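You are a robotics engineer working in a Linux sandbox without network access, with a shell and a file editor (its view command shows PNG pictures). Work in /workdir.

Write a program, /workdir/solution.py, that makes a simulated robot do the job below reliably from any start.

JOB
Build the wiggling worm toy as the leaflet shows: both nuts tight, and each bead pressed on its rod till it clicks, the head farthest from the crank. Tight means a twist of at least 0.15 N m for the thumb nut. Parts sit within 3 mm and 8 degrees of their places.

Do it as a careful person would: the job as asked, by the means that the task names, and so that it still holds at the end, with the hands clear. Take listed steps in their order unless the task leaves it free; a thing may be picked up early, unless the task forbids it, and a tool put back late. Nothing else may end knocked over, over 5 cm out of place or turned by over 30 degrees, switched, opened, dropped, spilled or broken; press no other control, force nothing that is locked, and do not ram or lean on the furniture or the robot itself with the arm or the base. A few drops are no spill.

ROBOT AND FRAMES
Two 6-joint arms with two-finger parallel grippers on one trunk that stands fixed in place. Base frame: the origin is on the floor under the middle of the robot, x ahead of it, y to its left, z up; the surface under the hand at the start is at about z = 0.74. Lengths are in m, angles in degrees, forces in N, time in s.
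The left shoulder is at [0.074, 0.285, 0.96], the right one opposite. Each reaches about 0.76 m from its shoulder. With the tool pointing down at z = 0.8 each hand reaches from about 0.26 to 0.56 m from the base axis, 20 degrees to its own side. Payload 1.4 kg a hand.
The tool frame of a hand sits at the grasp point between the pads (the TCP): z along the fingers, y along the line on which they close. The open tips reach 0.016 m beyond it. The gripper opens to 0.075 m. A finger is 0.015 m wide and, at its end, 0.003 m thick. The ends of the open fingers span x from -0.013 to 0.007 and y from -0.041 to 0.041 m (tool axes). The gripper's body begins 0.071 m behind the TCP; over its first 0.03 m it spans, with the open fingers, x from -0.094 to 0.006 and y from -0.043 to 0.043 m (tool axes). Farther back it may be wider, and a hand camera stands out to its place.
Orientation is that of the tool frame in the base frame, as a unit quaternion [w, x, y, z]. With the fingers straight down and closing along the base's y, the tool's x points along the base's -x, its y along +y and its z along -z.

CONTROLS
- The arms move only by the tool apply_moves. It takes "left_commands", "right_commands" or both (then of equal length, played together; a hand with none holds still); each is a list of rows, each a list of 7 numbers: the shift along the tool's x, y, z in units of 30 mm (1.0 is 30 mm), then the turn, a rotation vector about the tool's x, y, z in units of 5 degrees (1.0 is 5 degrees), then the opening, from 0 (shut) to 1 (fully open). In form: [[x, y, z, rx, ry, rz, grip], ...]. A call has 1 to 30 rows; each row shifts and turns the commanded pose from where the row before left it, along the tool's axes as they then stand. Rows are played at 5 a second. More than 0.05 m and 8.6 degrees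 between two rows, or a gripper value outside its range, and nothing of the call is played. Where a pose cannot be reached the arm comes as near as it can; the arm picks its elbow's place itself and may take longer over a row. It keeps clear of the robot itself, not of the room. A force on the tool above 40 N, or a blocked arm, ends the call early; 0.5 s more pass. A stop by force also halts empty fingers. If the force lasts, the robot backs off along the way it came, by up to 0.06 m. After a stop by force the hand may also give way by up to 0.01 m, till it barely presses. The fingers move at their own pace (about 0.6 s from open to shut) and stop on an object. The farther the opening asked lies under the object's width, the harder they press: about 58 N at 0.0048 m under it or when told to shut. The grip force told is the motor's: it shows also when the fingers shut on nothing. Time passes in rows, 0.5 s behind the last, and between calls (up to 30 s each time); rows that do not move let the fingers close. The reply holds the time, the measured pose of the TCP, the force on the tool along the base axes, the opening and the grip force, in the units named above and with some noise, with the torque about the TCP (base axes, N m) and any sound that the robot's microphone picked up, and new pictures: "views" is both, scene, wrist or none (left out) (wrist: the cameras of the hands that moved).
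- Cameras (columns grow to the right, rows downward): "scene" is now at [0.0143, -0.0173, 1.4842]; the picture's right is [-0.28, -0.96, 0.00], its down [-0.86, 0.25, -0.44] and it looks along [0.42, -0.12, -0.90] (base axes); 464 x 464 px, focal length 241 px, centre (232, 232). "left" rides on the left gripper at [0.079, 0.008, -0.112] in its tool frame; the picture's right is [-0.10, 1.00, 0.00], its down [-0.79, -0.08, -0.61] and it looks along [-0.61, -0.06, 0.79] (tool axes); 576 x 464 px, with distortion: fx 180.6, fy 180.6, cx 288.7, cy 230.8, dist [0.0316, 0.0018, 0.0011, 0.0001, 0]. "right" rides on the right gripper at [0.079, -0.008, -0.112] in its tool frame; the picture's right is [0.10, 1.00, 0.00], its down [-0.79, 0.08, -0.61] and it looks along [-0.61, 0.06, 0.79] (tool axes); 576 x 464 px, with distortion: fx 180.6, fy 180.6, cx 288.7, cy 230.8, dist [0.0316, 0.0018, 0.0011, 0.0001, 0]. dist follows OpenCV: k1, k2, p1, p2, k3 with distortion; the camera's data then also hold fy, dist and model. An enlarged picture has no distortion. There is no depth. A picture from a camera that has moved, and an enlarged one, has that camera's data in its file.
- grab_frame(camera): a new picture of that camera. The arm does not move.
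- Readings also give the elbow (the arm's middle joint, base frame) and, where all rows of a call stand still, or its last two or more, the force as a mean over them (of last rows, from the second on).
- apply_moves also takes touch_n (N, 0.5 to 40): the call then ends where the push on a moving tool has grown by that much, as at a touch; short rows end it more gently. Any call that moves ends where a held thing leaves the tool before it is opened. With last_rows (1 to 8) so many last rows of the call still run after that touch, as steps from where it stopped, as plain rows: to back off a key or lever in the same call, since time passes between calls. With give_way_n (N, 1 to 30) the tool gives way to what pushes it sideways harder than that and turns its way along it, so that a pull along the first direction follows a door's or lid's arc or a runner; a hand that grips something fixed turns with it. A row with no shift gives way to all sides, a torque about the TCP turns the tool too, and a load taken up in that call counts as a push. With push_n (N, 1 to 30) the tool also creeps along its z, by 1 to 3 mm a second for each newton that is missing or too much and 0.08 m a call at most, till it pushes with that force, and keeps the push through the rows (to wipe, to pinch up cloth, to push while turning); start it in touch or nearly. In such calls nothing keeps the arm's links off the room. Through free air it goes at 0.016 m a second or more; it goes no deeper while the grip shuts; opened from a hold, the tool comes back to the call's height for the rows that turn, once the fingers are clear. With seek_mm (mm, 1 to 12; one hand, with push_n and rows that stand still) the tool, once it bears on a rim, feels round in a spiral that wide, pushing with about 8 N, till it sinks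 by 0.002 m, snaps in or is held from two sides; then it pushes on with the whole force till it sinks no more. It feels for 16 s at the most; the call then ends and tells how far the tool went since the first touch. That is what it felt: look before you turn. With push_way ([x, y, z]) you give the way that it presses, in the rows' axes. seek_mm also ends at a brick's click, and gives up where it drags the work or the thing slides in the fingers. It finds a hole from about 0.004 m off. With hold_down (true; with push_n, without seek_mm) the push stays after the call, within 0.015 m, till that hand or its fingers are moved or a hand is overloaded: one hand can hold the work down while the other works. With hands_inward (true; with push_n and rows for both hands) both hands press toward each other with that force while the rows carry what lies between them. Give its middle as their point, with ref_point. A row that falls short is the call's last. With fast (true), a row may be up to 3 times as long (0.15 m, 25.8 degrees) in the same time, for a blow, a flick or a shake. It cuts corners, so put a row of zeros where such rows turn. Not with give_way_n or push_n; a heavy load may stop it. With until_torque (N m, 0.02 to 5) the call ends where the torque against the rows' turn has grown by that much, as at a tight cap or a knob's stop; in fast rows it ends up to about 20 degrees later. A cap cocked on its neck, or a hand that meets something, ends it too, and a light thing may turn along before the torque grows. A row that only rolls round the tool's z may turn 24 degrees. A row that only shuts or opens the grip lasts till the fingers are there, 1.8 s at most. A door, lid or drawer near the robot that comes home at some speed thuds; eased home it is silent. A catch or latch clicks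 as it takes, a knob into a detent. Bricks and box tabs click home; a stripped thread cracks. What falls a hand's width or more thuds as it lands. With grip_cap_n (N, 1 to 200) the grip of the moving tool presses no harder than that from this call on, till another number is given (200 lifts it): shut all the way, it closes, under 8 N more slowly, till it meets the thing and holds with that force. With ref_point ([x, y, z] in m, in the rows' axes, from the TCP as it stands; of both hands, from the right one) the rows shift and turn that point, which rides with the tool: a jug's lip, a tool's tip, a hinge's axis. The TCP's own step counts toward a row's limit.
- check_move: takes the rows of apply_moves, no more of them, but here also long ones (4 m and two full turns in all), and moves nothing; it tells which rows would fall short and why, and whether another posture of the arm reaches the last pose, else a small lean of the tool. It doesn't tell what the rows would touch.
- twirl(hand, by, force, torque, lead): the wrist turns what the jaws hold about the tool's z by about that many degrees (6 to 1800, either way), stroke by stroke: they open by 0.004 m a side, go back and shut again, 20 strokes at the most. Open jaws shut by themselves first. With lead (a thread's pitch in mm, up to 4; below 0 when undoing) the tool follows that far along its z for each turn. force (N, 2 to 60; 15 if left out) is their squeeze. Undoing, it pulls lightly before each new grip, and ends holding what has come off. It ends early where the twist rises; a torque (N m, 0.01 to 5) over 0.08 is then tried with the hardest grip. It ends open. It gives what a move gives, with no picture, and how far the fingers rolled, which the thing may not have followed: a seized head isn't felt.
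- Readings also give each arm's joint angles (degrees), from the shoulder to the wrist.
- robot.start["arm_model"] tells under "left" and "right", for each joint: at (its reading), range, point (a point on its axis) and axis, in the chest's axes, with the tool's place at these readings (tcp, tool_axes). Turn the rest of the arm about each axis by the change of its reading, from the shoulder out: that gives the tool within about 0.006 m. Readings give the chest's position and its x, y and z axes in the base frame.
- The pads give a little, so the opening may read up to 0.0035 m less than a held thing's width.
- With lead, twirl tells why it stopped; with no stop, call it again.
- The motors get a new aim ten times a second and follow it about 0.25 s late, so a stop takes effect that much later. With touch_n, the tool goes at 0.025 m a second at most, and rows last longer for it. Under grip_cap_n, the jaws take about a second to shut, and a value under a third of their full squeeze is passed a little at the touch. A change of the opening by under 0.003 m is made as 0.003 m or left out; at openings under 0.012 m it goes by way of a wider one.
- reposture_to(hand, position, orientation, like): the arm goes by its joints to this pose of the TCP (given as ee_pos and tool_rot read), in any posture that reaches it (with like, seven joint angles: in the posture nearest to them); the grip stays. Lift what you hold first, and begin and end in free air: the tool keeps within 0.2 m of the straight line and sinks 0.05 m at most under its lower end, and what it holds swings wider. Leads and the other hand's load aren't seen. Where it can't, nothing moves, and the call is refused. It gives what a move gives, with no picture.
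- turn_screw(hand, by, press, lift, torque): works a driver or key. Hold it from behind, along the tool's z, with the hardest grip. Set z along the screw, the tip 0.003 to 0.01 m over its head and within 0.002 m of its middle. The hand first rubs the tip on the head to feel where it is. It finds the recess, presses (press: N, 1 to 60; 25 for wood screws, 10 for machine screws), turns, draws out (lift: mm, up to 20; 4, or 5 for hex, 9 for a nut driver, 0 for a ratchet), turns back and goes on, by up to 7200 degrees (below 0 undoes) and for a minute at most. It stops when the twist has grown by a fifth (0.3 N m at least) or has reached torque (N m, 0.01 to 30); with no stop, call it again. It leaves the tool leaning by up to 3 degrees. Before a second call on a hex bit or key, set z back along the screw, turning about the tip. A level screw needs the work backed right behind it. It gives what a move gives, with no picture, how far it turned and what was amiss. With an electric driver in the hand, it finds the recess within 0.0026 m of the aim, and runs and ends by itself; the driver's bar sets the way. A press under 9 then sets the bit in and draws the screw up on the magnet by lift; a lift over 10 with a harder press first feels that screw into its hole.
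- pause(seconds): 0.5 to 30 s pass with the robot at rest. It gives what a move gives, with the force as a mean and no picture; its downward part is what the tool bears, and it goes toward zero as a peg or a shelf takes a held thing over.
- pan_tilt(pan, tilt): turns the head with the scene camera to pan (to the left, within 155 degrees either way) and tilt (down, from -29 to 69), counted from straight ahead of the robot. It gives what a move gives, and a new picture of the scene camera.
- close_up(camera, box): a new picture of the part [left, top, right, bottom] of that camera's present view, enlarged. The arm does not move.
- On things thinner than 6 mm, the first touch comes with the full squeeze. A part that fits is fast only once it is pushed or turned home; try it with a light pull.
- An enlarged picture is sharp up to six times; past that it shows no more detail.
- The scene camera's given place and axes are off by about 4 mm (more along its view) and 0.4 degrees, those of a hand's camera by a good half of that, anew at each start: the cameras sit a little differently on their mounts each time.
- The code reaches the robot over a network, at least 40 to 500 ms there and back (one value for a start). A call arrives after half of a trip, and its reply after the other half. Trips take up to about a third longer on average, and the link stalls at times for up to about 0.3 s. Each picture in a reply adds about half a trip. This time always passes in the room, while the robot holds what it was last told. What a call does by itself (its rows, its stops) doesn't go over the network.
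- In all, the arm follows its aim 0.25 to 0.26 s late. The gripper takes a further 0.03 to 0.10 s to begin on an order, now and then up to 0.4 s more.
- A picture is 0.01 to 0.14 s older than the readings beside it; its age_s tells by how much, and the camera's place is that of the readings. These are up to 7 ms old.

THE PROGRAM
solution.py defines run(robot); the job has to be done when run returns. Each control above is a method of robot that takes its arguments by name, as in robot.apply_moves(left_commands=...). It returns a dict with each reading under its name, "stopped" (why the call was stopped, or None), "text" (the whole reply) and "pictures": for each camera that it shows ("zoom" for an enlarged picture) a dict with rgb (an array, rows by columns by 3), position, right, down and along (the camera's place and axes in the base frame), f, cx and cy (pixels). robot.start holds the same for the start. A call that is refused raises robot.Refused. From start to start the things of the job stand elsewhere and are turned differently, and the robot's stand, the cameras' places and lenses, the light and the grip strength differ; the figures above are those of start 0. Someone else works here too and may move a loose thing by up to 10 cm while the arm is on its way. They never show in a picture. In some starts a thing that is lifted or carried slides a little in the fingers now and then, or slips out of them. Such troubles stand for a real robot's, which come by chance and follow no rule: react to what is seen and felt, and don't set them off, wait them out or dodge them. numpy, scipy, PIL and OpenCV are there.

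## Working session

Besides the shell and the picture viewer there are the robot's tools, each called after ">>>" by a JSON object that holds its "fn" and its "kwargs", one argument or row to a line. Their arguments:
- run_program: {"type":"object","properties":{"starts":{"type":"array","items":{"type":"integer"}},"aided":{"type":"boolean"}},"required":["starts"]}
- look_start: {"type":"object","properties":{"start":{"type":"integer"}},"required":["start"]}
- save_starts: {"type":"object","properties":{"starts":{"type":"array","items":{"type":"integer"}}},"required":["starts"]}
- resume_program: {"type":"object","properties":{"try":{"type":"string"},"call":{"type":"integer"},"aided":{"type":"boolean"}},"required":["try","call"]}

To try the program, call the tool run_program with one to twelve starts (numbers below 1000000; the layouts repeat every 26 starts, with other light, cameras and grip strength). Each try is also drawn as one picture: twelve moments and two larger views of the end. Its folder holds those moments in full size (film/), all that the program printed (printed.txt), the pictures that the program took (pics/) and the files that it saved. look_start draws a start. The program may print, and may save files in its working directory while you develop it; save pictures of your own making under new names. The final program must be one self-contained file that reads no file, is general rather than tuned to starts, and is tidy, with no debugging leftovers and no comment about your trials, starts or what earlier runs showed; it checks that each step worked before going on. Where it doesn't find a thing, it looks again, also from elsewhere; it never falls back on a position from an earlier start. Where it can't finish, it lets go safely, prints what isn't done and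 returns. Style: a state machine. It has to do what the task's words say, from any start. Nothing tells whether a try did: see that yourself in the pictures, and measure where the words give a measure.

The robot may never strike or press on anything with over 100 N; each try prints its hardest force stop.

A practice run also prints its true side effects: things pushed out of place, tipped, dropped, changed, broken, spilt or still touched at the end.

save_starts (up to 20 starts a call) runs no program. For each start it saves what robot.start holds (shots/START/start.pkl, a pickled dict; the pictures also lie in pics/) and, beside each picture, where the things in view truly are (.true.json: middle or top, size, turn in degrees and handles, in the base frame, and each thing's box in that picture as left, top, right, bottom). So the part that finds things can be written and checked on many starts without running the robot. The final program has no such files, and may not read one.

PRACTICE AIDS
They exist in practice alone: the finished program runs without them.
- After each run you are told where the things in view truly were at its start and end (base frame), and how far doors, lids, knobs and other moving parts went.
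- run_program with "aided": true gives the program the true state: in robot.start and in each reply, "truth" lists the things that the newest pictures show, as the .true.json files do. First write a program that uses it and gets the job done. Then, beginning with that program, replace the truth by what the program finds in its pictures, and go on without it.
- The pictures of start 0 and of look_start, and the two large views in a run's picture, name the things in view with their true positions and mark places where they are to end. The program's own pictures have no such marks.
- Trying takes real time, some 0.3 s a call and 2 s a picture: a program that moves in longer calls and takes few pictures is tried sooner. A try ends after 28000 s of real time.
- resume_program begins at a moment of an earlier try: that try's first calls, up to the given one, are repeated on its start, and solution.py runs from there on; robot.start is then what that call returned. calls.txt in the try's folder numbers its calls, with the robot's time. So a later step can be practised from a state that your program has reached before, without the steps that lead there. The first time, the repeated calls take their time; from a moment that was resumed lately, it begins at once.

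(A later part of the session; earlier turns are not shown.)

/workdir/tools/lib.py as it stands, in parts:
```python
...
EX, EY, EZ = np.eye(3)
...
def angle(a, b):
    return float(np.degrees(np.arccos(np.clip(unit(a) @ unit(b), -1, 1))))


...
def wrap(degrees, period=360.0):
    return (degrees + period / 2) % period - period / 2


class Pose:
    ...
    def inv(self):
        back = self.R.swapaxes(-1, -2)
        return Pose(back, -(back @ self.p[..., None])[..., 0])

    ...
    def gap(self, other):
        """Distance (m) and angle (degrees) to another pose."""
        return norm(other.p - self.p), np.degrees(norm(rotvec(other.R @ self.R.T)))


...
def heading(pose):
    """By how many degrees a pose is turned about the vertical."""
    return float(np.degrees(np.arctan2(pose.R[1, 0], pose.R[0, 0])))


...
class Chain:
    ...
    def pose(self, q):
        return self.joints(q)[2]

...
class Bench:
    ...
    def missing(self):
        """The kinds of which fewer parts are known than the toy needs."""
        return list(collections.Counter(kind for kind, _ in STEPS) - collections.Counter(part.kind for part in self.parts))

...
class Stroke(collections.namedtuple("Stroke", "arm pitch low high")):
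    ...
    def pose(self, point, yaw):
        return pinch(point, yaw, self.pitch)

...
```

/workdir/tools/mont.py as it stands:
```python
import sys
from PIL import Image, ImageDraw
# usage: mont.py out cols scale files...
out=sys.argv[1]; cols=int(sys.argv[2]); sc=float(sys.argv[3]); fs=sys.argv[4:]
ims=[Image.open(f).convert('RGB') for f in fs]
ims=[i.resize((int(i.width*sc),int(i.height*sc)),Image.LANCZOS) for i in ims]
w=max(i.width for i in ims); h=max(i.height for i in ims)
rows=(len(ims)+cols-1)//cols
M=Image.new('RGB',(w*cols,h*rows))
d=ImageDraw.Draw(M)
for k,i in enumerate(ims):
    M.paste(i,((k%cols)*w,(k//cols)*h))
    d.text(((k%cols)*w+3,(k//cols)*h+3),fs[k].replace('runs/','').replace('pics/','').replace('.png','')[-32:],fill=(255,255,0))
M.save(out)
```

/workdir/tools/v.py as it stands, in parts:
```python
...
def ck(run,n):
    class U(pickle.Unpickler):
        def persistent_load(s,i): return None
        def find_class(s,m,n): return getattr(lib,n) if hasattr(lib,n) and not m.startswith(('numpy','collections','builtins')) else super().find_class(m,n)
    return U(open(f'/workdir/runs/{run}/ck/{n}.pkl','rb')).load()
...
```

```bash
cd /workdir && cat > tools/drift.py <<'E'
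"""drift.py runglob : toy drift per step"""
from v import *
for d in sorted(glob.glob('/workdir/runs/'+sys.argv[1])):
    run=os.path.basename(d)
    ns=sorted(int(os.path.basename(f)[:-4]) for f in glob.glob(f'{d}/ck/*.pkl'))
    out=[];last=None
    for n in ns:
        j=ck(run,n); T=j.bench.site.inv()@j.bench.toy
        if last is not None:
            g=last[0].gap(T)
            if g[0]>0.0025 or g[1]>1.5: out.append(f"{last[1][0]}{last[1][1]}@{n}:{g[0]*1e3:.0f}mm/{wrap(heading(T)-heading(last[0])):.1f}")
        last=T,(j.todo or [('end',0)])[0]
    if last: print(run[-7:],f"end {T.p[0]*1e3:.0f},{T.p[1]*1e3:.0f},{heading(T):.1f} |",' '.join(out))
E
cd tools; python3 drift.py '027_*'
```

```text
start52 end -3,6,-2.2 | nut0@282:9mm/1.5 nut1@454:3mm/-3.6
start54 end -17,-1,3.9 | nut0@288:5mm/1.2 nut1@453:3mm/-1.1 grey1@919:13mm/3.5
start56 end 0,0,0.0 | 
start58 end -1,2,-0.7 | card0@400:4mm/-0.4
start60 end -63,9,-18.2 | nut0@362:6mm/1.5 nut0@400:57mm/-19.9
start61 end 0,0,0.0 | 
start65 end 31,-8,-13.9 | nut1@517:32mm/-14.0
start66 end -4,-1,-0.0 | nut0@265:3mm/1.0
start69 end -2,5,-4.4 | nut1@663:1mm/-4.2
start70 end 0,0,0.0 | 
start73 end -3,2,-0.2 | nut0@350:4mm/0.9
start77 end -6,1,2.3 | nut0@261:6mm/2.0
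```

```bash
cd /workdir && c() { sed 's/ sw .*//; s/^\[\([0-9]*\) [0-9]*\]/\1/' | awk '{printf "%s ; ", $0} END {print ""}'; }; tools/lg 027_start60 " look |placed" 120 | awk '/^\[356 /{p=1} /^\[401 /{p=0} p' | c; echo; tools/lg 027_start65 " look |placed|stroke left" 120 | awk '/TIGHTEN/{n++} n==2{p=1} /^\[518 /{exit} p' | head -60 | c; echo; for s in 52 54 65 66 69 73 77; do echo -n "$s: "; grep -E "twist|TIGHTEN" runs/027_start$s/log.txt | awk '/TIGHT/{printf "\n   "} /twist/{printf "%s:%.2f(%.1f) ",$4,$5,$7}'; echo; done; python3 tools/show.py 027_start60 0339_toy 0350_toy 0356_toy 039 c=4 s=0.7 n=12
```

```text
356 toy bar [-0.95 -0.84] -0.775 0.023 6 ; 356 twist 18 0.275 dragged 0.0 lag -1.226 ; 360 toy bar [-0.97 0.11] -0.798 0.055 22 ; 362 seen nut [-5.48 -2.1 -0.01] [0. 0. 9.68] 0.893 151 ; 362 TROUBLE Hindered("the nut isn't tight yet") ; 362 RECOVER  ; 362 CHOOSE [('nut', 0)] ; 362 SCREW  ; 362 stroke left (16, -90, 30) ; 365 toy bar [2.54 0.99] 0.453 0.033 12 ; 366 toy bar [9.37 -1.65] 0.19 0.86 301 ; 367 seen nut [4.84 -0.9 1.12] [0. 0. -9.63] 0.859 134 ; 373 toy bar [-0.67 0.44] 0.211 0.895 314 ; 374 seen nut [0.96 1.17 -0.57] [0. 0. -0.13] 0.885 138 ; 374 stroke left 73.253 slack 0.335 True ; 380 toy bar [-0.29 0.37] 0.135 0.922 426 ; 381 seen nut [-0.15 -0.41 -0.05] [0. 0. -0.24] 0.822 129 ; 381 stroke left 0.0 slack 0.077 True ; 382 TIGHTEN  ; 386 toy bar [0. 0.59] 0.045 0.869 293 ; 388 toy bar [-11.01 -0.41] 0.253 0.208 50 ; 388 twist 22 0.317 dragged 0.0 lag -2.473 ; 390 toy bar [-10.43 -1.3] -0.234 0.129 33 ; 390 twist 19 0.243 dragged 0.0 lag -1.478 ; 392 toy bar [-9.77 -0.17] 0.686 0.116 30 ; 392 twist 16 0.324 dragged 0.0 lag -2.089 ; 394 toy bar [-0.39 -1.22] 0.673 0.054 15 ; 394 twist 13 0.337 dragged 0.0 lag -2.448 ; 398 toy bar [-0.98 -0.65]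 0.412 0.061 25 ; 400 seen nut [-3.15 1.11 -0.01] [0. 0. 8.18] 0.773 160 ; 400 CHOOSE [('nut', 1)] ; 400 APPROACH  ; 

433 TIGHTEN  ; 437 toy bar [0.04 -0.06] -0.014 0.823 325 ; 439 toy bar [0.07 -0.07] 0.014 0.877 243 ; 439 twist 82 0.054 dragged -0.014 lag -0.485 ; 441 toy bar [0.01 0.04] 0.004 0.884 245 ; 441 twist 74 0.042 dragged -0.018 lag -0.697 ; 443 toy bar [0.11 -0.11] 0.006 0.874 243 ; 443 twist 66 0.062 dragged -0.025 lag -0.858 ; 445 toy bar [0.27 0.03] 0.027 0.875 244 ; 445 twist 58 0.062 dragged -0.052 lag -0.938 ; 447 toy bar [-0.22 -0.05] 0.005 0.882 246 ; 447 twist 50 0.119 dragged -0.057 lag -1.261 ; 449 toy bar [0.02 -0.03] -0.001 0.868 243 ; 449 twist 42 0.099 dragged -0.056 lag -1.234 ; 451 toy bar [0.04 -0.04] 0.02 0.86 245 ; 451 twist 34 0.097 dragged -0.076 lag -1.711 ; 453 toy bar [0.35 -0.07] -0.17 0.862 250 ; 453 twist 26 0.187 dragged 0.094 lag -1.727 ; 455 toy bar [0.06 -0.05] -0.011 0.838 243 ; 455 twist 23 0.139 dragged 0.104 lag -1.723 ; 457 toy bar [0. 0.01] 0.002 0.842 246 ; 457 twist 20 0.101 dragged 0.102 lag -1.192 ; 459 toy bar [0.01 -0.01] -0.017 0.817 241 ; 459 twist 17 0.154 dragged 0.119 lag -1.481 ; 461 toy bar [-0. -0.05] 0.01 0.81 239 ; 461 twist 14 0.15 dragged 0.109 lag -1.513 ; 463 toy bar [-0. -0.01] -0.01 0.821 243 ; 463 twist 11 0.088 dragged 0.119 lag -1.259 ; 465 toy bar [0.03 -0.02] -0.002 0.83 239 ; 465 twist 8 0.145 dragged 0.121 lag -1.566 ; 467 toy bar [-0. -0.04] -0.013 0.832 238 ; 467 twist 5 0.172 dragged 0.134 lag -1.642 ; 469 toy bar [-0. 0.02] -0.008 0.847 233 ; 469 twist 2 0.303 dragged 0.142 lag -1.481 ; 471 toy bar [-0.13 -0.07] -0.07 0.86 234 ; 471 twist -1 0.241 dragged 0.212 lag -1.92 ; 473 toy bar [-0.01 -0.01] -0.003 0.886 233 ; 473 twist -4 0.232 dragged 0.215 lag -1.672 ; 475 toy bar [0.01 -0.02]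 -0.008 0.886 233 ; 475 twist -7 0.199 dragged 0.222 lag -2.022 ; 477 toy bar [0.02 -0.] -0.009 0.896 233 ; 477 twist -10 0.174 dragged 0.231 lag -1.756 ; 479 toy bar [-0.07 0.01] -0.048 0.89 235 ; 479 twist -13 0.204 dragged 0.279 lag -1.596 ; 481 toy bar [-0.08 -0.01] -0.046 0.873 234 ; 481 twist -16 0.297 dragged 0.326 lag -1.655 ; 483 toy bar [-0.08 -0.11] 0.005 0.823 219 ; 483 twist -19 0.177 dragged 0.32 lag -1.47 ; 485 toy bar [0.05 0.06] -0.023 0.824 215 ; 485 twist -22 0.232 dragged 0.343 lag -2.045 ; 487 toy bar [1.32 -0.56] -0.594 0.815 212 ; 487 twist -25 0.25 dragged 0.937 lag -1.838 ; 489 toy bar [0.12 -0.04] -0.024 0.806 208 ; 489 twist -28 0.298 dragged 0.961 lag -1.631 ; 491 toy bar [-0.04 -0.05] -0.008 0.817 197 ; 491 twist -31 0.249 dragged 0.97 lag -1.731 ; 494 toy bar [-0.09 -0.1] -0.074 0.786 283 ; 495 seen nut [0.06 0.11 -0.23] [0. 0. -0.99] 0.821 133 ; 503 toy bar [0.25 0.08] 0.025 0.834 331 ; 505 toy bar [0.24 -3.05] -5.268 0.325 92 ; 

52: 
   12:0.05(0.0) 4:0.03(0.0) -4:0.06(0.0) -12:0.03(-0.0) -20:0.06(-0.0) -28:0.20(-0.0) -31:0.19(0.0) -34:0.25(0.0) -37:0.30(0.0) -40:0.38(0.0) 
   72:0.07(-0.0) 64:0.05(-0.0) 56:0.07(-0.1) 48:0.04(-0.1) 40:0.06(-0.1) 32:0.04(-0.1) 24:0.01(-0.1) 16:0.11(-0.1) 8:0.30(-0.1) 5:0.26(-0.0) 2:0.31(0.1) -1:0.28(0.1) -4:0.22(0.1) -7:0.21(0.1) -10:0.27(0.6) -13:0.25(2.4) 
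54: 
   22:0.05(0.1) 14:0.03(0.0) 6:0.05(0.0) -2:0.06(0.0) -10:0.16(0.0) -18:0.19(0.0) -21:0.25(0.1) -24:0.30(0.1) -27:0.39(0.1) 
   62:0.07(-0.0) 54:0.08(-0.0) 46:0.06(-0.0) 38:0.11(-0.0) 30:0.12(-0.0) 27:0.18(-0.0) 24:0.22(-0.0) 21:0.32(0.0) 18:0.29(0.2) 
65: 
   42:0.02(0.1) 34:0.06(0.1) 26:0.06(0.1) 18:0.08(0.1) 10:0.10(0.1) 2:0.16(0.1) -1:0.19(0.1) -4:0.17(0.1) -7:0.27(0.1) -10:0.32(0.3) -13:0.32(0.5) 
   82:0.05(-0.0) 74:0.04(-0.0) 66:0.06(-0.0) 58:0.06(-0.1) 50:0.12(-0.1) 42:0.10(-0.1) 34:0.10(-0.1) 26:0.19(0.1) 23:0.14(0.1) 20:0.10(0.1) 17:0.15(0.1) 14:0.15(0.1) 11:0.09(0.1) 8:0.14(0.1) 5:0.17(0.1) 2:0.30(0.1) -1:0.24(0.2) -4:0.23(0.2) -7:0.20(0.2) -10:0.17(0.2) -13:0.20(0.3) -16:0.30(0.3) -19:0.18(0.3) -22:0.23(0.3) -25:0.25(0.9) -28:0.30(1.0) -31:0.25(1.0) 82:0.29(0.0) 79:0.26(0.0) 76:0.30(0.0) 73:0.40(0.0) 
66: 
   12:0.04(-0.0) 4:0.03(-0.0) -4:0.06(0.0) -12:0.04(0.0) -20:0.06(-0.0) -28:0.16(-0.0) -31:0.20(-0.0) -34:0.24(-0.0) -37:0.30(0.0) -40:0.33(0.0) 
   62:0.04(0.0) 54:0.04(0.0) 46:0.06(0.0) 38:0.06(0.0) 30:0.13(0.0) 22:0.26(0.0) 19:0.31(0.0) 16:0.23(0.1) 13:0.24(0.1) 10:0.22(0.1) 7:0.26(0.2) 4:0.36(0.2) 
69: 
   22:0.06(-0.3) 14:0.08(-0.3) 6:0.10(-0.3) -2:0.05(-0.3) -10:0.08(-0.3) -18:0.19(-0.3) -21:0.22(-0.2) -24:0.39(-0.1) 
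   62:0.22(0.0) 54:0.38(0.5) 51:0.32(1.9) 
73: 
   22:0.00(0.1) 14:0.08(0.1) 6:0.06(0.1) -2:0.08(0.1) -10:0.05(0.1) -18:0.13(0.1) -26:0.26(0.1) -29:0.24(0.1) -32:0.20(0.1) -35:0.12(0.1) -38:0.20(0.2) -41:0.28(0.1) -44:0.31(0.2) -47:0.33(0.3) 
   62:0.04(-0.0) 54:0.08(-0.0) 46:0.08(-0.1) 38:0.13(-0.1) 30:0.14(-0.1) 27:0.23(-0.0) 24:0.27(-0.0) 21:0.32(-0.0) 18:0.34(-0.0) 
77: 
   32:0.06(0.1) 24:0.04(0.1) 16:0.10(0.1) 8:0.05(0.1) 0:0.23(0.1) -3:0.23(0.1) -6:0.29(0.1) -9:0.35(0.1) 
8
```

View /workdir/v/a.png

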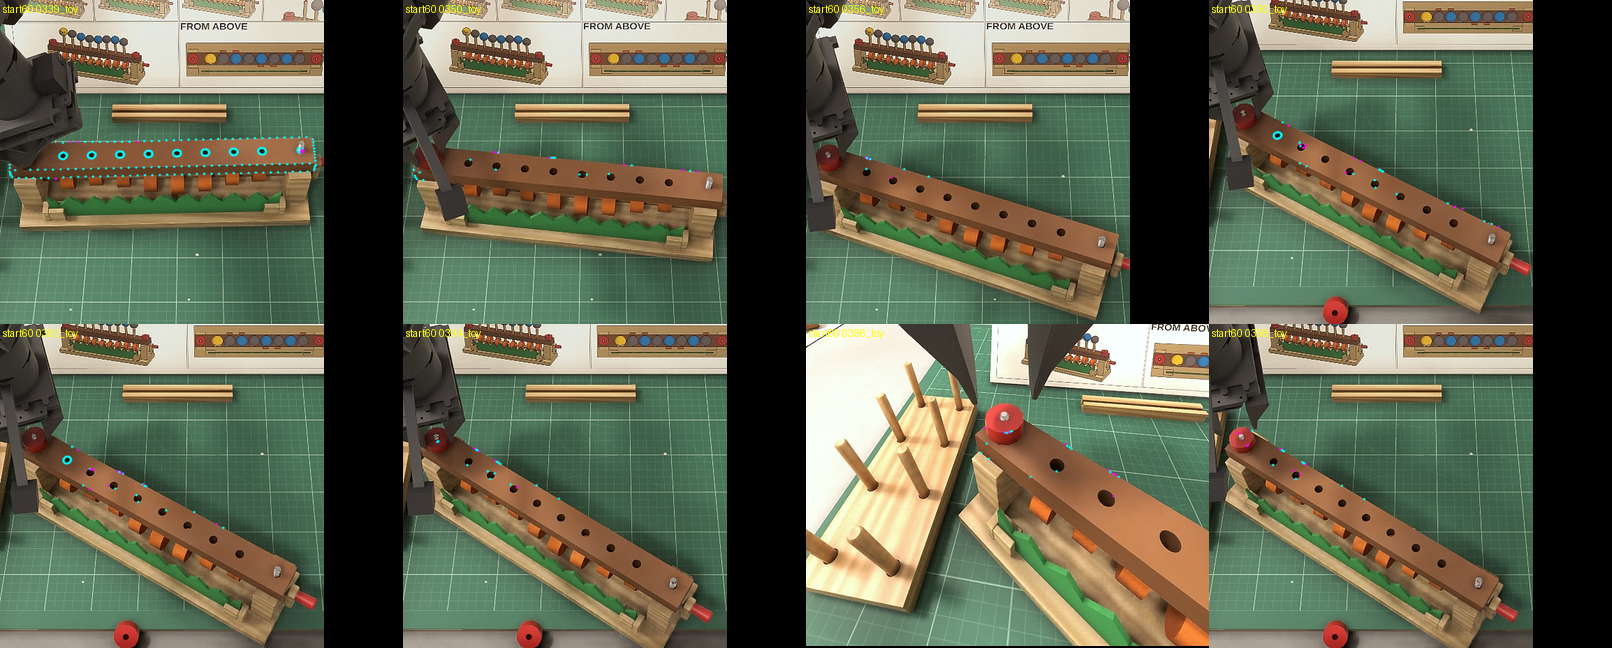

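```bash
cd /workdir && grep -E "^\[(265|310|355) " runs/027_start77/log.txt | cut -c1-120; python3 tools/show.py 027_start77 0265_loose 0310_loose c=4 s=0.7 n=4; cp v/a.png v/b.png; tools/lg 027_start52 " look | miss | toy | hover|stroke left|placed|seen|in hand|twist|find" 200 | sed -n '1,12p;/grey/,$p' | sed 's/^\[\([0-9]*\) [0-9]*\]/\1/' | head -70 | awk '{printf "%s ; ", $0} END {print ""}'; python3 tools/show.py 027_start52 sweep c=4 s=0.66 n=12;  python3 tools/mont.py v/c.png 1 1 v/b.png v/a.png
```

```text
[265 408]    seen nut [0. 0. 0.] [0. 0. 0.] 0.0 0 sw 0.0
[265 408] CHOOSE [('nut', 1)]
[265 408] SEARCH 
[310 478]    seen nut [0. 0. 0.] [0. 0. 0.] 0.0 0 sw 0.0
[310 478] CHOOSE [('nut', 1)]
[310 478] SEARCH 
[355 548]    seen nut [0. 0. 0.] [0. 0. 0.] 0.0 0 sw 0.0
[355 548] CHOOSE [('nut', 1)]
[355 548] SEARCH 
4
0 SURVEY  ; 10 site [358.07 -62.46 749.] 0.244 0.841 ['nut', 'grey'] ; 10 site [358.07 -62.46 749.] 0.244 0.841 ['nut', 'grey'] ; 10 CALIBRATE  ; 10 CALIBRATE  ; 16 fingers left [-0.73 -0.06 0.2] 0.77 ; 16 fingers left [-0.73 -0.06 0.2] 0.77 ; 27 fingers right [-0.58 1.14 2.94] 0.583 ; 27 fingers right [-0.58 1.14 2.94] 0.583 ; 33 fingers right [-0.61 1.16 3.03] 0.49 ; 33 fingers right [-0.61 1.16 3.03] 0.49 ; 39 fingers right [-0.62 1.14 2.95] 0.368 ; 39 fingers right [-0.62 1.14 2.95] 0.368 ; 39 SEARCH  ; 39 SEARCH  ; 50 missing [] ; 50 missing [] ; 50 CHOOSE [('card', 0)] ; 50 CHOOSE [('card', 0)] ; 50 APPROACH  ; 50 APPROACH  ; 51 plan left 1.679 at [99.43 -0.23 2.91] [41. 56. 59. 41. 73. -45.] pitch [22. 0.64]  ; 51 plan left 1.679 at [99.43 -0.23 2.91] [41. 56. 59. 41. 73. -45.] pitch [22. 0.64]  ; 54 TAKE  ; 61 gripped 2.2 [-0.26 -1.31 2.4] 58.0 ; 64 INSERT  ; 81 RELEASE  ; 85 CHOOSE [('card', 0)] ; 85 CHOOSE [('bar', 0)] ; 85 APPROACH  ; 85 plan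 left 2.28 at [-144.96 0.04 9.29] [66. 32. 112. 11. 76. -20.] pitch [21.89 5.7]  ; 86 TEXT stopped in row 8 (left hand): the arm was blocked (arm near the robot's body); the commanded pose is now the measured one ; 87 TEXT left hand out of reach, approached as far as the arm can: row 2 (row 2: the arm would meet the robot's body; short by 0.006 m and 0.0 degrees) ; 87 TROUBLE Hindered("the left arm can't get where it has to") ; 87 RECOVER  ; 87 CHOOSE [('bar', 0)] ; 87 APPROACH  ; 89 plan right 2.499 at [-144.96 0.04 9.29] [52. 21. 132. 20. 76. -37.] pitch [15.92 -5.7]  ; 92 TAKE  ; 99 gripped 31.4 [0.99 -0.74 -0.05] 57.9 ; 102 INSERT  ; 115 RELEASE  ; 121 CHOOSE [('bar', 0)] ; 121 CHOOSE [('nut', 0)] ; 121 APPROACH  ; 122 plan left 1.568 at [-83.15 -30.14 7.3] [63. 39. 101. 12. 87. -8.] pitch [22. -0.91]  ; 126 TAKE  ; 131 gripped 24.1 [0.12 -0.3 -0.67] 58.3 ; 134 INSERT  ; 146 RELEASE  ; 151 CHOOSE [('nut', 0)] ; 151 SCREW  ; 252 TIGHTEN  ; 282 CHOOSE [('nut', 1)] ; 282 APPROACH  ; 283 plan right 4.394 at [-177.85 -197.56 9.04] [1. 25. 140. 36. 81. 20.] pitch [-19.99 -1.43]  ; 286 TAKE  ; 291 gripped 24.4 [0.27 0.33 0.81] 58.5 ; 294 INSERT  ; 306 RELEASE  ; 311 CHOOSE [('nut', 1)] ; 311 SCREW  ; 311 stroke right (16, -40, 80) ; 412 TIGHTEN  ; 454 CHOOSE [('rod', 7)] ; 454 APPROACH  ; 454 plan right 0.309 at [-94.96 209.72 42.5] [65. 47. 74. 39. 92. 4.] pitch [22. 0.15]  ; 457 TAKE  ; 462 gripped 6.7 [-0.11 -0.34 -1.1] 58.2 ; 465 INSERT  ; 
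34
```

View /workdir/v/b.png

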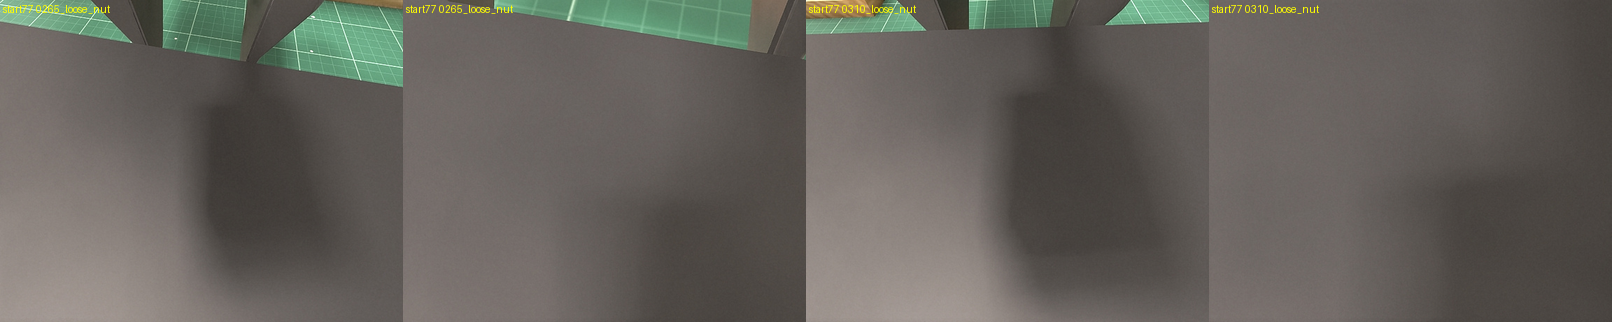

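View /workdir/v/a.png

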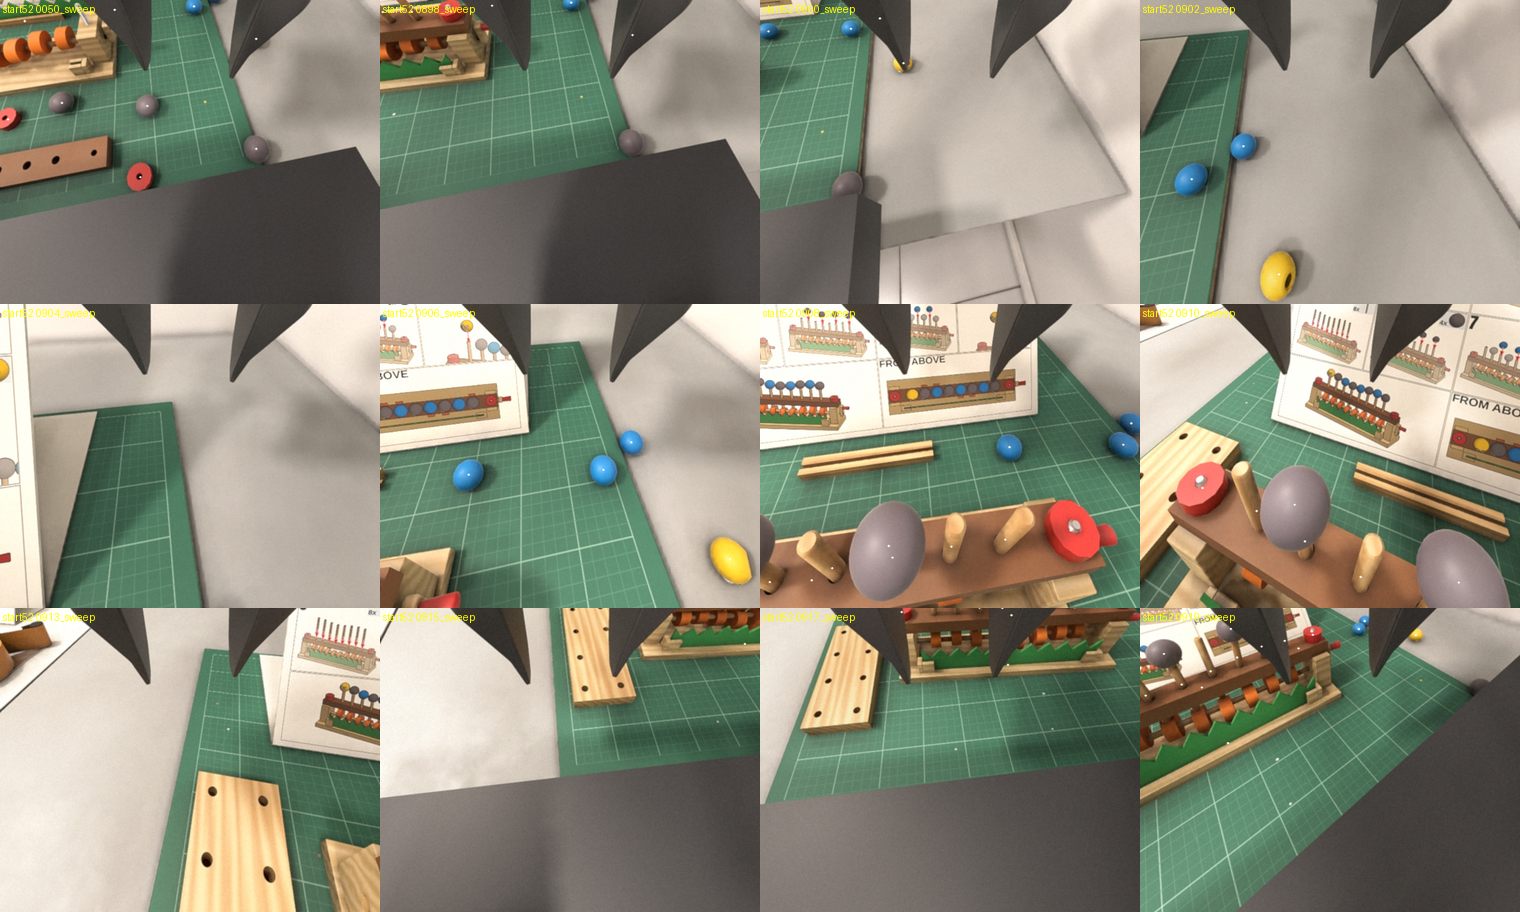

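```bash
cd /workdir && cat > tools/l1 <<'E'
#!/bin/bash
# l1 run from to [exclude] : compact one-line log
/workdir/tools/lg $1 "${4:- look | miss | toy | hover|stroke left|placed|seen|in hand|twist|find}" ${5:-200} | awk -v a=$2 -v b=$3 '{n=substr($1,2)+0} n>=a&&n<=b' | sed 's/ sw .*//; s/^\[\([0-9]*\) [0-9]*\]/\1/; s/ hand out of reach, approached as far as the arm can//' | awk '{printf "%s; ", $0} END {print ""}'
E
chmod +x tools/l1; tools/l1 027_start52 740 1030; echo; tools/l1 027_start66 840 1200; echo; grep -h TEXT runs/027_start*/log.txt | grep -v "snap" | sed 's/^\[[0-9 ]*\] *TEXT//; s/[0-9.]\+/N/g' | cut -c1-170 | sort | uniq -c | sort -rn
```

```text
742 RELEASE ; 747 CHOOSE [('grey', 1)]; 747 PRESS ; 747 press right [46. 28. 83. 49. 90. 1.] pitch [22. -0.]; 760 TEXT heard: snap; 760 pressed 16 [0.33 0.17 -5.05] [-1.4 -1.1 14.3] snap; 764 cams 2.135 0.917 66 [0.97]; 767 CHOOSE [('grey', 3)]; 767 APPROACH ; 768 plan left 0.936 at [-88.1 -215.9 12.5] [72. 64. 56. 19. 88. -2.] pitch [34. 0.] ; 772 hole 0.011; 772 TAKE ; 777 gripped 26.9 [0.62 0.19 -0.59] 57.8; 780 INSERT ; 794 RELEASE ; 799 CHOOSE [('grey', 3)]; 799 PRESS ; 799 press left [51. 28. 83. 41. 92. 7.] pitch [22. 0.]; 809 TEXT heard: snap; 809 pressed 12 [-4.91 3.43 -5.6] [-0.8 0.1 13.3] snap; 813 cams 1.947 0.875 77 [0.89]; 816 CHOOSE [('grey', 5)]; 816 APPROACH ; 817 plan right 2.023 at [-68.17 -105.66 12.5] [33. 21. 133. 31. 80. -102.] pitch [10. -0.] ; 821 hole 0.16; 821 marks [0.18 -0.25 0.16] 0.15 6; 821 TAKE ; 826 gripped 25.8 [-0.04 -0.12 -0.25] 58.0; 829 INSERT ; 844 RELEASE ; 849 CHOOSE [('grey', 5)]; 849 PRESS ; 849 press right [33. 17. 98. 52. 91. 3.] pitch [16. 0.]; 860 pressed 12 [3.67 1.13 -32.06] [5.5 2.7 2.2] ; 864 cams 1.997 0.833 80 [0.94]; 867 TROUBLE Hindered("the bead doesn't click");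 867 RECOVER ; 867 CHOOSE [('grey', 5)]; 867 PRESS ; 867 press right [33. 15. 100. 51. 91. 2.] pitch [16. 0.]; 877 TEXT heard: snap; 877 pressed 10 [-2.59 -1.69 -3.88] [-0.3 0. 9.5] snap; 881 cams 1.006 0.865 83 [0.97]; 884 CHOOSE [('grey', 7)]; 884 EXAMINE ; 884 CHOOSE [('grey', 7)]; 884 APPROACH ; 884 plan right 1.628 at [-156.34 -338.33 12.5] [-22. 11. 151. 23. 91. -37.] pitch [-2. -0.] ; 887 CHOOSE [('grey', 7)]; 887 SEARCH ; 919 missing ['grey']; 919 CHOOSE [('grey', 7)]; 919 SEARCH ; 929 missing []; 929 CHOOSE [('grey', 7)]; 929 EXAMINE ; 929 CHOOSE [('grey', 7)]; 929 APPROACH ; 929 plan right 1.627 at [-156.33 -338.34 12.5] [-22. 11. 151. 23. 91. -37.] pitch [-2. -0.] ; 932 CHOOSE [('grey', 7)]; 932 SEARCH ; 964 missing ['grey']; 964 CHOOSE [('grey', 7)]; 964 SEARCH ; 974 missing []; 974 CHOOSE [('grey', 7)]; 974 EXAMINE ; 974 CHOOSE [('grey', 7)]; 974 APPROACH ; 974 plan right 1.628 at [-156.35 -338.35 12.5] [-22. 11. 151. 23. 91. -37.] pitch [-2. -0.] ; 977 CHOOSE [('grey', 7)]; 977 SEARCH ; 1009 missing ['grey']; 1009 CHOOSE [('grey', 7)]; 1009 SEARCH ; 1019 missing []; 1019 CHOOSE [('grey', 7)]; 1019 EXAMINE ; 1019 CHOOSE [('grey', 7)]; 1019 APPROACH ; 1019 plan right 1.626 at [-156.33 -338.34 12.5] [-22. 11. 151. 23. 91. -37.] pitch [-2. -0.] ; 1022 CHOOSE [('grey', 7)]; 1022 SEARCH ; 1022 GIVE_UP ; 1023 END [('grey', 7), ('blue', 2), ('blue', 4), ('blue', 6), ('head', 0)] cpu 52.043; 

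840 hole 0.046; 840 TAKE ; 847 gripped 26.8 [0.24 0.14 -0.12] 52.7; 850 INSERT ; 851 NO ROUTE right [0.39 -0.32 0.8] [0.41 -0.16 0.94]; 851 TROUBLE Hindered("the right arm can't get where it has to"); 851 RECOVER ; 851 SET_DOWN ; 857 down [-1.23 0.72 0.03]; 859 CHOOSE [('grey', 5)]; 859 EXAMINE ; 862 hole 0.097; 865 hole 0.0; 868 hole 0.047; 871 hole 0.091; 871 CHOOSE [('grey', 5)]; 871 APPROACH ; 871 plan right 2.588 at [-15.86 -207.16 12.5] [-12. 26. 126. 27. 88. 107.] pitch [-2. 0.] ; 875 CHOOSE [('grey', 5)]; 875 SEARCH ; 912 missing ['grey']; 912 CHOOSE [('grey', 5)]; 912 EXAMINE ; 915 hole 0.068; 919 hole 0.294; 919 marks [-1.82 1.53 -1.46] 0.125 5; 922 hole 0.203; 922 marks [1.39 -1.33 -1.5] 0.075 3; 925 hole 0.326; 925 marks [0.96 -2.24 -1.08] 0.175 7; 925 CHOOSE [('grey', 5)]; 925 APPROACH ; 925 plan right 1.822 at [-196.7 -346.36 3.5] [-53. 16. 143. 16. 92. 36.] pitch [4. -0.] (array([-155. , 110. , 12.5]), 0); 928 hole 0.039; 928 TAKE ; 933 gripped 25.8 [-0.44 0.16 -0.19] 52.4; 936 SET_DOWN ; 943 down [0.29 -0.93 0.13]; 945 CHOOSE [('grey', 5)]; 945 EXAMINE ; 948 hole 0.023; 952 hole 0.079; 956 hole 0.0; 959 CHOOSE [('grey', 5)]; 959 SEARCH ; 995 missing ['grey']; 995 CHOOSE [('grey', 5)]; 995 EXAMINE ; 999 hole 0.071; 1002 hole 0.0; 1005 hole 0.104; 1008 hole 0.119; 1008 CHOOSE [('grey', 5)]; 1008 APPROACH ; 1008 plan right 2.079 at [-16.41 -206.41 12.5] [-15. 32. 117. 32. 82. 73.] pitch [-8. -0.] ; 1011 hole 0.009; 1011 TAKE ; 1017 gripped 25.8 [1.44 -0.03 -1.53] 53.2; 1020 INSERT ; 1021 NO ROUTE right [0.39 -0.32 0.8] [0.41 -0.15 0.94]; 1021 TROUBLE Hindered("the right arm can't get where it has to"); 1021 RECOVER ; 1021 SET_DOWN ; 1027 down [1.67 0.37 0.2]; 1029 CHOOSE [('grey', 5)]; 1029 EXAMINE ; 1032 hole 0.069; 1035 hole 0.043; 1038 hole 0.0; 1041 hole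 0.153; 1041 marks [0.17 -2.65 -0.85] 0.125 5; 1041 CHOOSE [('grey', 5)]; 1041 APPROACH ; 1041 plan right 2.4 at [-14.95 -205.86 12.5] [-18. 31. 121. 29. 49. -94.] pitch [40. 0.] ; 1044 hole 0.028; 1044 TAKE ; 1049 gripped 26.8 [-0.32 0.25 -0.55] 52.8; 1052 INSERT ; 1065 RELEASE ; 1070 CHOOSE [('grey', 5)]; 1070 SEARCH ; 1074 CHOOSE [('grey', 5)]; 1074 PRESS ; 1074 press right [22. 18. 95. 50. 95. 21.] pitch [16. -0.]; 1083 TEXT heard: snap; 1083 pressed 10 [1.24 -0.42 -3.69] [-0.2 -0.2 9.6] snap; 1087 cams 0.992 0.833 80 [0.91]; 1090 CHOOSE [('grey', 7)]; 1090 SEARCH ; 1099 missing []; 1099 CHOOSE [('grey', 7)]; 1099 SEARCH ; 1107 missing []; 1107 CHOOSE [('grey', 7)]; 1107 SEARCH ; 1115 missing []; 1115 CHOOSE [('grey', 7)]; 1115 SEARCH ; 1123 missing []; 1123 CHOOSE [('grey', 7)]; 1123 SEARCH ; 1131 missing []; 1131 CHOOSE [('grey', 7)]; 1131 SEARCH ; 1139 missing []; 1139 CHOOSE [('grey', 7)]; 1139 SEARCH ; 1139 GIVE_UP ; 1139 END [('grey', 7), ('blue', 2), ('blue', 4), ('blue', 6), ('head', 0)] cpu 71.744; 

     17  right hand out of reach, approached as far as the arm can: row N (row N: the arm would meet the robot's body; short by N m and N degrees)
      9  left hand out of reach, approached as far as the arm can: row N (row N: the arm would meet the robot's body; short by N m and N degrees)
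      4  stopped in row N (right hand): the force on the tool passed its limit at N N (the readings are from after the stop); the commanded pose is now the measured one
      2  right hand out of reach, approached as far as the arm can: row N (row N: the arm would meet the robot's body; short by N m and N degrees) | stopped in row N (right hand)
      2  heard: thud
      1  stopped in row N (right hand): the arm was blocked (arm near the robot's body); the commanded pose is now the measured one
      1  stopped in row N (left hand): the arm was blocked (arm near the robot's body); the commanded pose is now the measured one
      1  right hand out of reach, approached as far as the arm can: row N (row N: the arm can't take that pose from this posture; short by N m and N degrees)
      1  left hand out of reach, approached as far as the arm can: row N (row N: the arm would meet the robot's body; short by N m and N degrees) | stopped in row N (left hand): 
```

```bash
cd /workdir && tools/l1 027_start54 690 1100 " look | miss | toy | hover|stroke left|placed|in hand|twist|find|seen rod|TAKE|RELEASE|APPROACH|RECOVER|marks" 130 | cut -c1-5000; echo; cat > tools/t.py <<'E'
from v import *
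for run in ['027_start66','027_start69']:
    n=sorted(int(os.path.basename(f)[:-4]) for f in glob.glob(f'/workdir/runs/{run}/ck/*.pkl'))
    j=ck(run,n[-1]); b=j.bench
    print(run,n[-1],j.todo[0],b.site.p,b.missing(),[b.site.inv()@e*1e3 for e in b.empty_spots])
    for p in b.parts:
        if p.place is None and p.kind!='rod': print('  ',p.kind,b.site.inv()@p.pose.p*1e3,round(angle(p.pose.R[:,2],EZ)),p.maybe_tipped)
E
cd tools; python3 t.py
```

```text
703 CHOOSE [('rod', 0)]; 703 CHOOSE [('grey', 1)]; 704 plan right 0.77 at [-93.76 -161.53 12.5] [14. 17. 144. -9. 89. -2.] pitch [28. 0.] ; 707 seen grey [-0.45 -0.14 0.] [0. 0. 0.] 0.792 114; 707 hole 0.067; 712 gripped 26.7 [0.64 0.61 -0.47] 54.2; 715 INSERT ; 736 seen grey [-0.76 1.22 0.41] [0. 0. 0.] 0.891 171; 736 CHOOSE [('grey', 1)]; 736 PRESS ; 736 press right [39. 43. 58. 56. 93. 7.] pitch [22. -0.]; 740 seen grey [0.26 0.03 -0.35] [0. 0. 0.] 0.898 194; 746 pressed 10 [0.73 -1.07 -22.03] [-1. -1.5 0.4] ; 751 cams -53.734 0.236 17 [2.17]; 755 seen grey [1.19 -0.14 -0.19] [0. 0. 0.] 0.125 27; 755 TROUBLE Hindered("the bead isn't on its rod"); 755 CHOOSE [('grey', 1)]; 755 SEARCH ; 760 seen grey [1.56 0.03 1.78] [0. 0. 0.] 0.083 18; 793 missing ['grey']; 793 CHOOSE [('grey', 1)]; 794 plan right 0.813 at [-120.09 -216.71 12.5] [5. 13. 146. -1. 91. 3.] pitch [22. -0.] ; 797 seen grey [-0.33 0.03 0.] [0. 0. 0.] 0.833 120; 797 hole 0.029; 803 gripped 27.0 [0.67 0.13 0.86] 54.3; 806 INSERT ; 850 TEXT heard: snap; 910 TROUBLE Hindered("the part doesn't go in"); 910 SET_DOWN ; 917 down [0.9 1.04 0.55]; 919 CHOOSE [('grey', 1)]; 919 plan right 1.162 at [-179.63 -226.62 12.5] [6. 7. 153. 10. 111. 62.] pitch [22. -0.] ; 922 seen grey [0.21 0.37 0.] [0. 0. 0.] 0.972 140; 922 hole 0.033; 927 gripped 27.0 [0.69 0.25 0.29] 54.0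; 930 INSERT ; 1023 TROUBLE Hindered("the part doesn't go in"); 1023 SET_DOWN ; 1029 down [-1.46 0.4 -0.56]; 1031 CHOOSE [('grey', 1)]; 1031 EXAMINE ; 1034 hole 0.02; 1038 hole 0.011; 1041 hole 0.096; 1045 hole 0.059; 1045 tilt 0.0 unseen 55; 1045 CHOOSE [('grey', 1)]; 1045 plan right 1.121 at [-119.46 -206.37 12.5] [1. 16. 142. 6. 74. -43.] pitch [22. 0.] ; 1048 seen grey [-2.1 -0.63 0.] [0. 0. 0.] 0.917 132; 1048 hole 0.038; 1054 gripped 26.7 [0.03 -0.86 -0.06] 54.4; 1057 INSERT ; 

027_start66 1139 ('grey', 7) [ 0.41 -0.11  0.75] [] []
   blue [ -91.98 -322.62   12.5 ] 0 True
   blue [  69.92 -300.09   12.5 ] 0 True
   blue [  53.02 -253.13   12.5 ] 0 True
   head [ -31.02 -299.1    12.5 ] 0 True
027_start69 1598 ('grey', 5) [ 0.51 -0.07  0.75] ['grey'] []
   grey [-156.42 -239.71   13.5 ] 0 False
   blue [-213.22 -299.      3.5 ] 0 True
   blue [  69.91 -300.03   12.5 ] 0 False
   blue [  85.21 -155.2    12.5 ] 0 False
   head [ -53.4  -345.66    3.5 ] 0 True
```

```bash
cd /workdir && python3 tools/show.py 027_start54 0740_fitted 0755_fitted 0760_fitted c=3 s=0.85 n=9; tools/l1 027_start69 880 1600 " look | miss | toy | hover|stroke left|placed|seen|twist|find|seen rod|TAKE|RELEASE|APPROACH|RECOVER|marks|in hand" 150 | cut -c1-4500
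```

```text
9
881 INSERT ; 899 CHOOSE [('rod', 1)]; 899 CHOOSE [('rod', 0)]; 899 plan left 0.37 at [-109.48 253.65 42.5] [15. 17. 124. 11. 90. -1.] pitch [28. -0.] ; 907 gripped 6.8 [-0.39 -0.01 -0.89] 54.8; 910 INSERT ; 928 CHOOSE [('rod', 0)]; 928 CHOOSE [('grey', 1)]; 929 plan right 1.008 at [180.09 -284.52 12.5] [-5. 67. 53. 27. 88. -6.] pitch [34. -0.] ; 932 hole 0.022; 937 gripped 26.2 [0.14 -0.52 -1.8] 54.7; 940 INSERT ; 963 CHOOSE [('grey', 1)]; 963 PRESS ; 963 press right [36. 44. 61. 42. 95. 3.] pitch [34. 0.]; 975 TEXT heard: snap; 975 pressed 12 [-1.78 0.52 -5.52] [0.3 0.3 12.3] snap; 980 cams 0.79 0.55 33 [1.35]; 983 CHOOSE [('grey', 3)]; 983 plan right 0.963 at [-168.13 -215.18 12.5] [6. 11. 152. -8. 80. -24.] pitch [28. -0.] ; 986 hole 0.023; 991 gripped 26.4 [-0.65 0.32 -0.16] 55.1; 994 INSERT ; 1014 CHOOSE [('grey', 3)]; 1014 PRESS ; 1014 press right [30. 41. 65. 46. 91. -2.] pitch [28. 0.]; 1024 TEXT heard: snap; 1024 pressed 10 [-1.24 -0.83 -5.43] [1.6 0.3 10.] snap; 1028 cams 20.75 0.479 35 [1.55]; 1031 CHOOSE [('grey', 5)]; 1031 plan right 3.699 at [-9.96 -199.24 12.5] [-2. 44. 96. 40. 83. 101.] pitch [-8. 0.] ; 1035 CHOOSE [('grey', 5)]; 1035 SEARCH ; 1068 missing ['grey']; 1068 CHOOSE [('grey', 5)]; 1068 EXAMINE ; 1071 hole 0.088; 1074 hole 0.157; 1078 hole 1.356; 1078 CHOOSE [('grey', 5)]; 1078 plan right 12.837 at [-97.59 -402.34 3.5] [-16. 28. 129. 4. 121. 52.] pitch [34. 0.] (array([-155. , -240. , 13.5]), 80); 1082 hole 0.037; 1087 gripped 26.8 [-0.35 0.18 -0.42] 54.9; 1090 SET_DOWN ; 1096 down [-1.09 0.3 -1.57]; 1098 CHOOSE [('grey', 5)]; 1098 EXAMINE ; 1101 hole 0.034; 1104 hole 0.025; 1108 hole 0.108; 1111 hole 0.023; 1111 CHOOSE [('grey', 5)]; 1111 plan right 0.726 at [-135.1 -255.57 13.5] [1. 17. 141. 1. 92. -2.] pitch [22. -0.] ; 1114 hole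 0.025; 1119 gripped 26.8 [-0.56 0.11 -0.75] 55.4; 1122 INSERT ; 1210 TROUBLE Hindered("the part doesn't go in"); 1210 SET_DOWN ; 1216 down [0.09 -0.07 -0.05]; 1218 CHOOSE [('grey', 5)]; 1218 EXAMINE ; 1221 hole 0.024; 1224 hole 0.086; 1228 hole 0.084; 1231 hole 0.037; 1231 CHOOSE [('grey', 5)]; 1231 plan right 0.913 at [-135.24 -256.7 13.5] [4. 19. 137. 10. 109. 44.] pitch [22. 0.] ; 1234 hole 0.023; 1240 gripped 26.6 [-0.52 -0.54 -0.92] 55.2; 1243 INSERT ; 1330 TROUBLE Hindered("the part doesn't go in"); 1330 SET_DOWN ; 1336 down [-0.23 -0.49 -0.13]; 1338 CHOOSE [('grey', 5)]; 1338 EXAMINE ; 1341 hole 0.095; 1344 hole 0.064; 1348 hole 0.027; 1351 hole 0.142; 1351 CHOOSE [('grey', 5)]; 1351 plan right 0.948 at [-135.24 -256.35 13.5] [-3. 19. 136. 11. 75. -49.] pitch [22. 0.] ; 1354 hole 0.038; 1359 gripped 27.2 [-0.17 0.27 -0.67] 54.5; 1362 INSERT ; 1456 TROUBLE Hindered("the part doesn't go in"); 1456 SET_DOWN ; 1462 down [-0.08 0.36 -0.01]; 1464 CHOOSE [('grey', 5)]; 1464 EXAMINE ; 1467 hole 0.001; 1470 hole 0.078; 1474 hole 0.112; 1477 hole 0.081; 1477 CHOOSE [('grey', 5)]; 1477 plan right 1.409 at [-134.48 -256.76 13.5] [5. 23. 130. 24. 114. 77.] pitch [22. -0.] ; 1481 hole 0.012; 1486 gripped 27.2 [0.36 -0.14 -0.53] 54.8; 1489 INSERT ; 1577 TROUBLE Hindered("the part doesn't go in"); 1577 SET_DOWN ; 1583 down [-0.86 0.22 0.04]; 1585 CHOOSE [('grey', 5)]; 1585 EXAMINE ; 1588 hole 0.1; 1591 hole 0.077; 1595 hole 0.044; 1598 hole 0.122; 1598 CHOOSE [('grey', 5)]; 1598 plan right 1.473 at [-135.76 -255.61 13.5] [-4. 22. 130. 25. 70. -81.] pitch [22. -0.] ; 
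```

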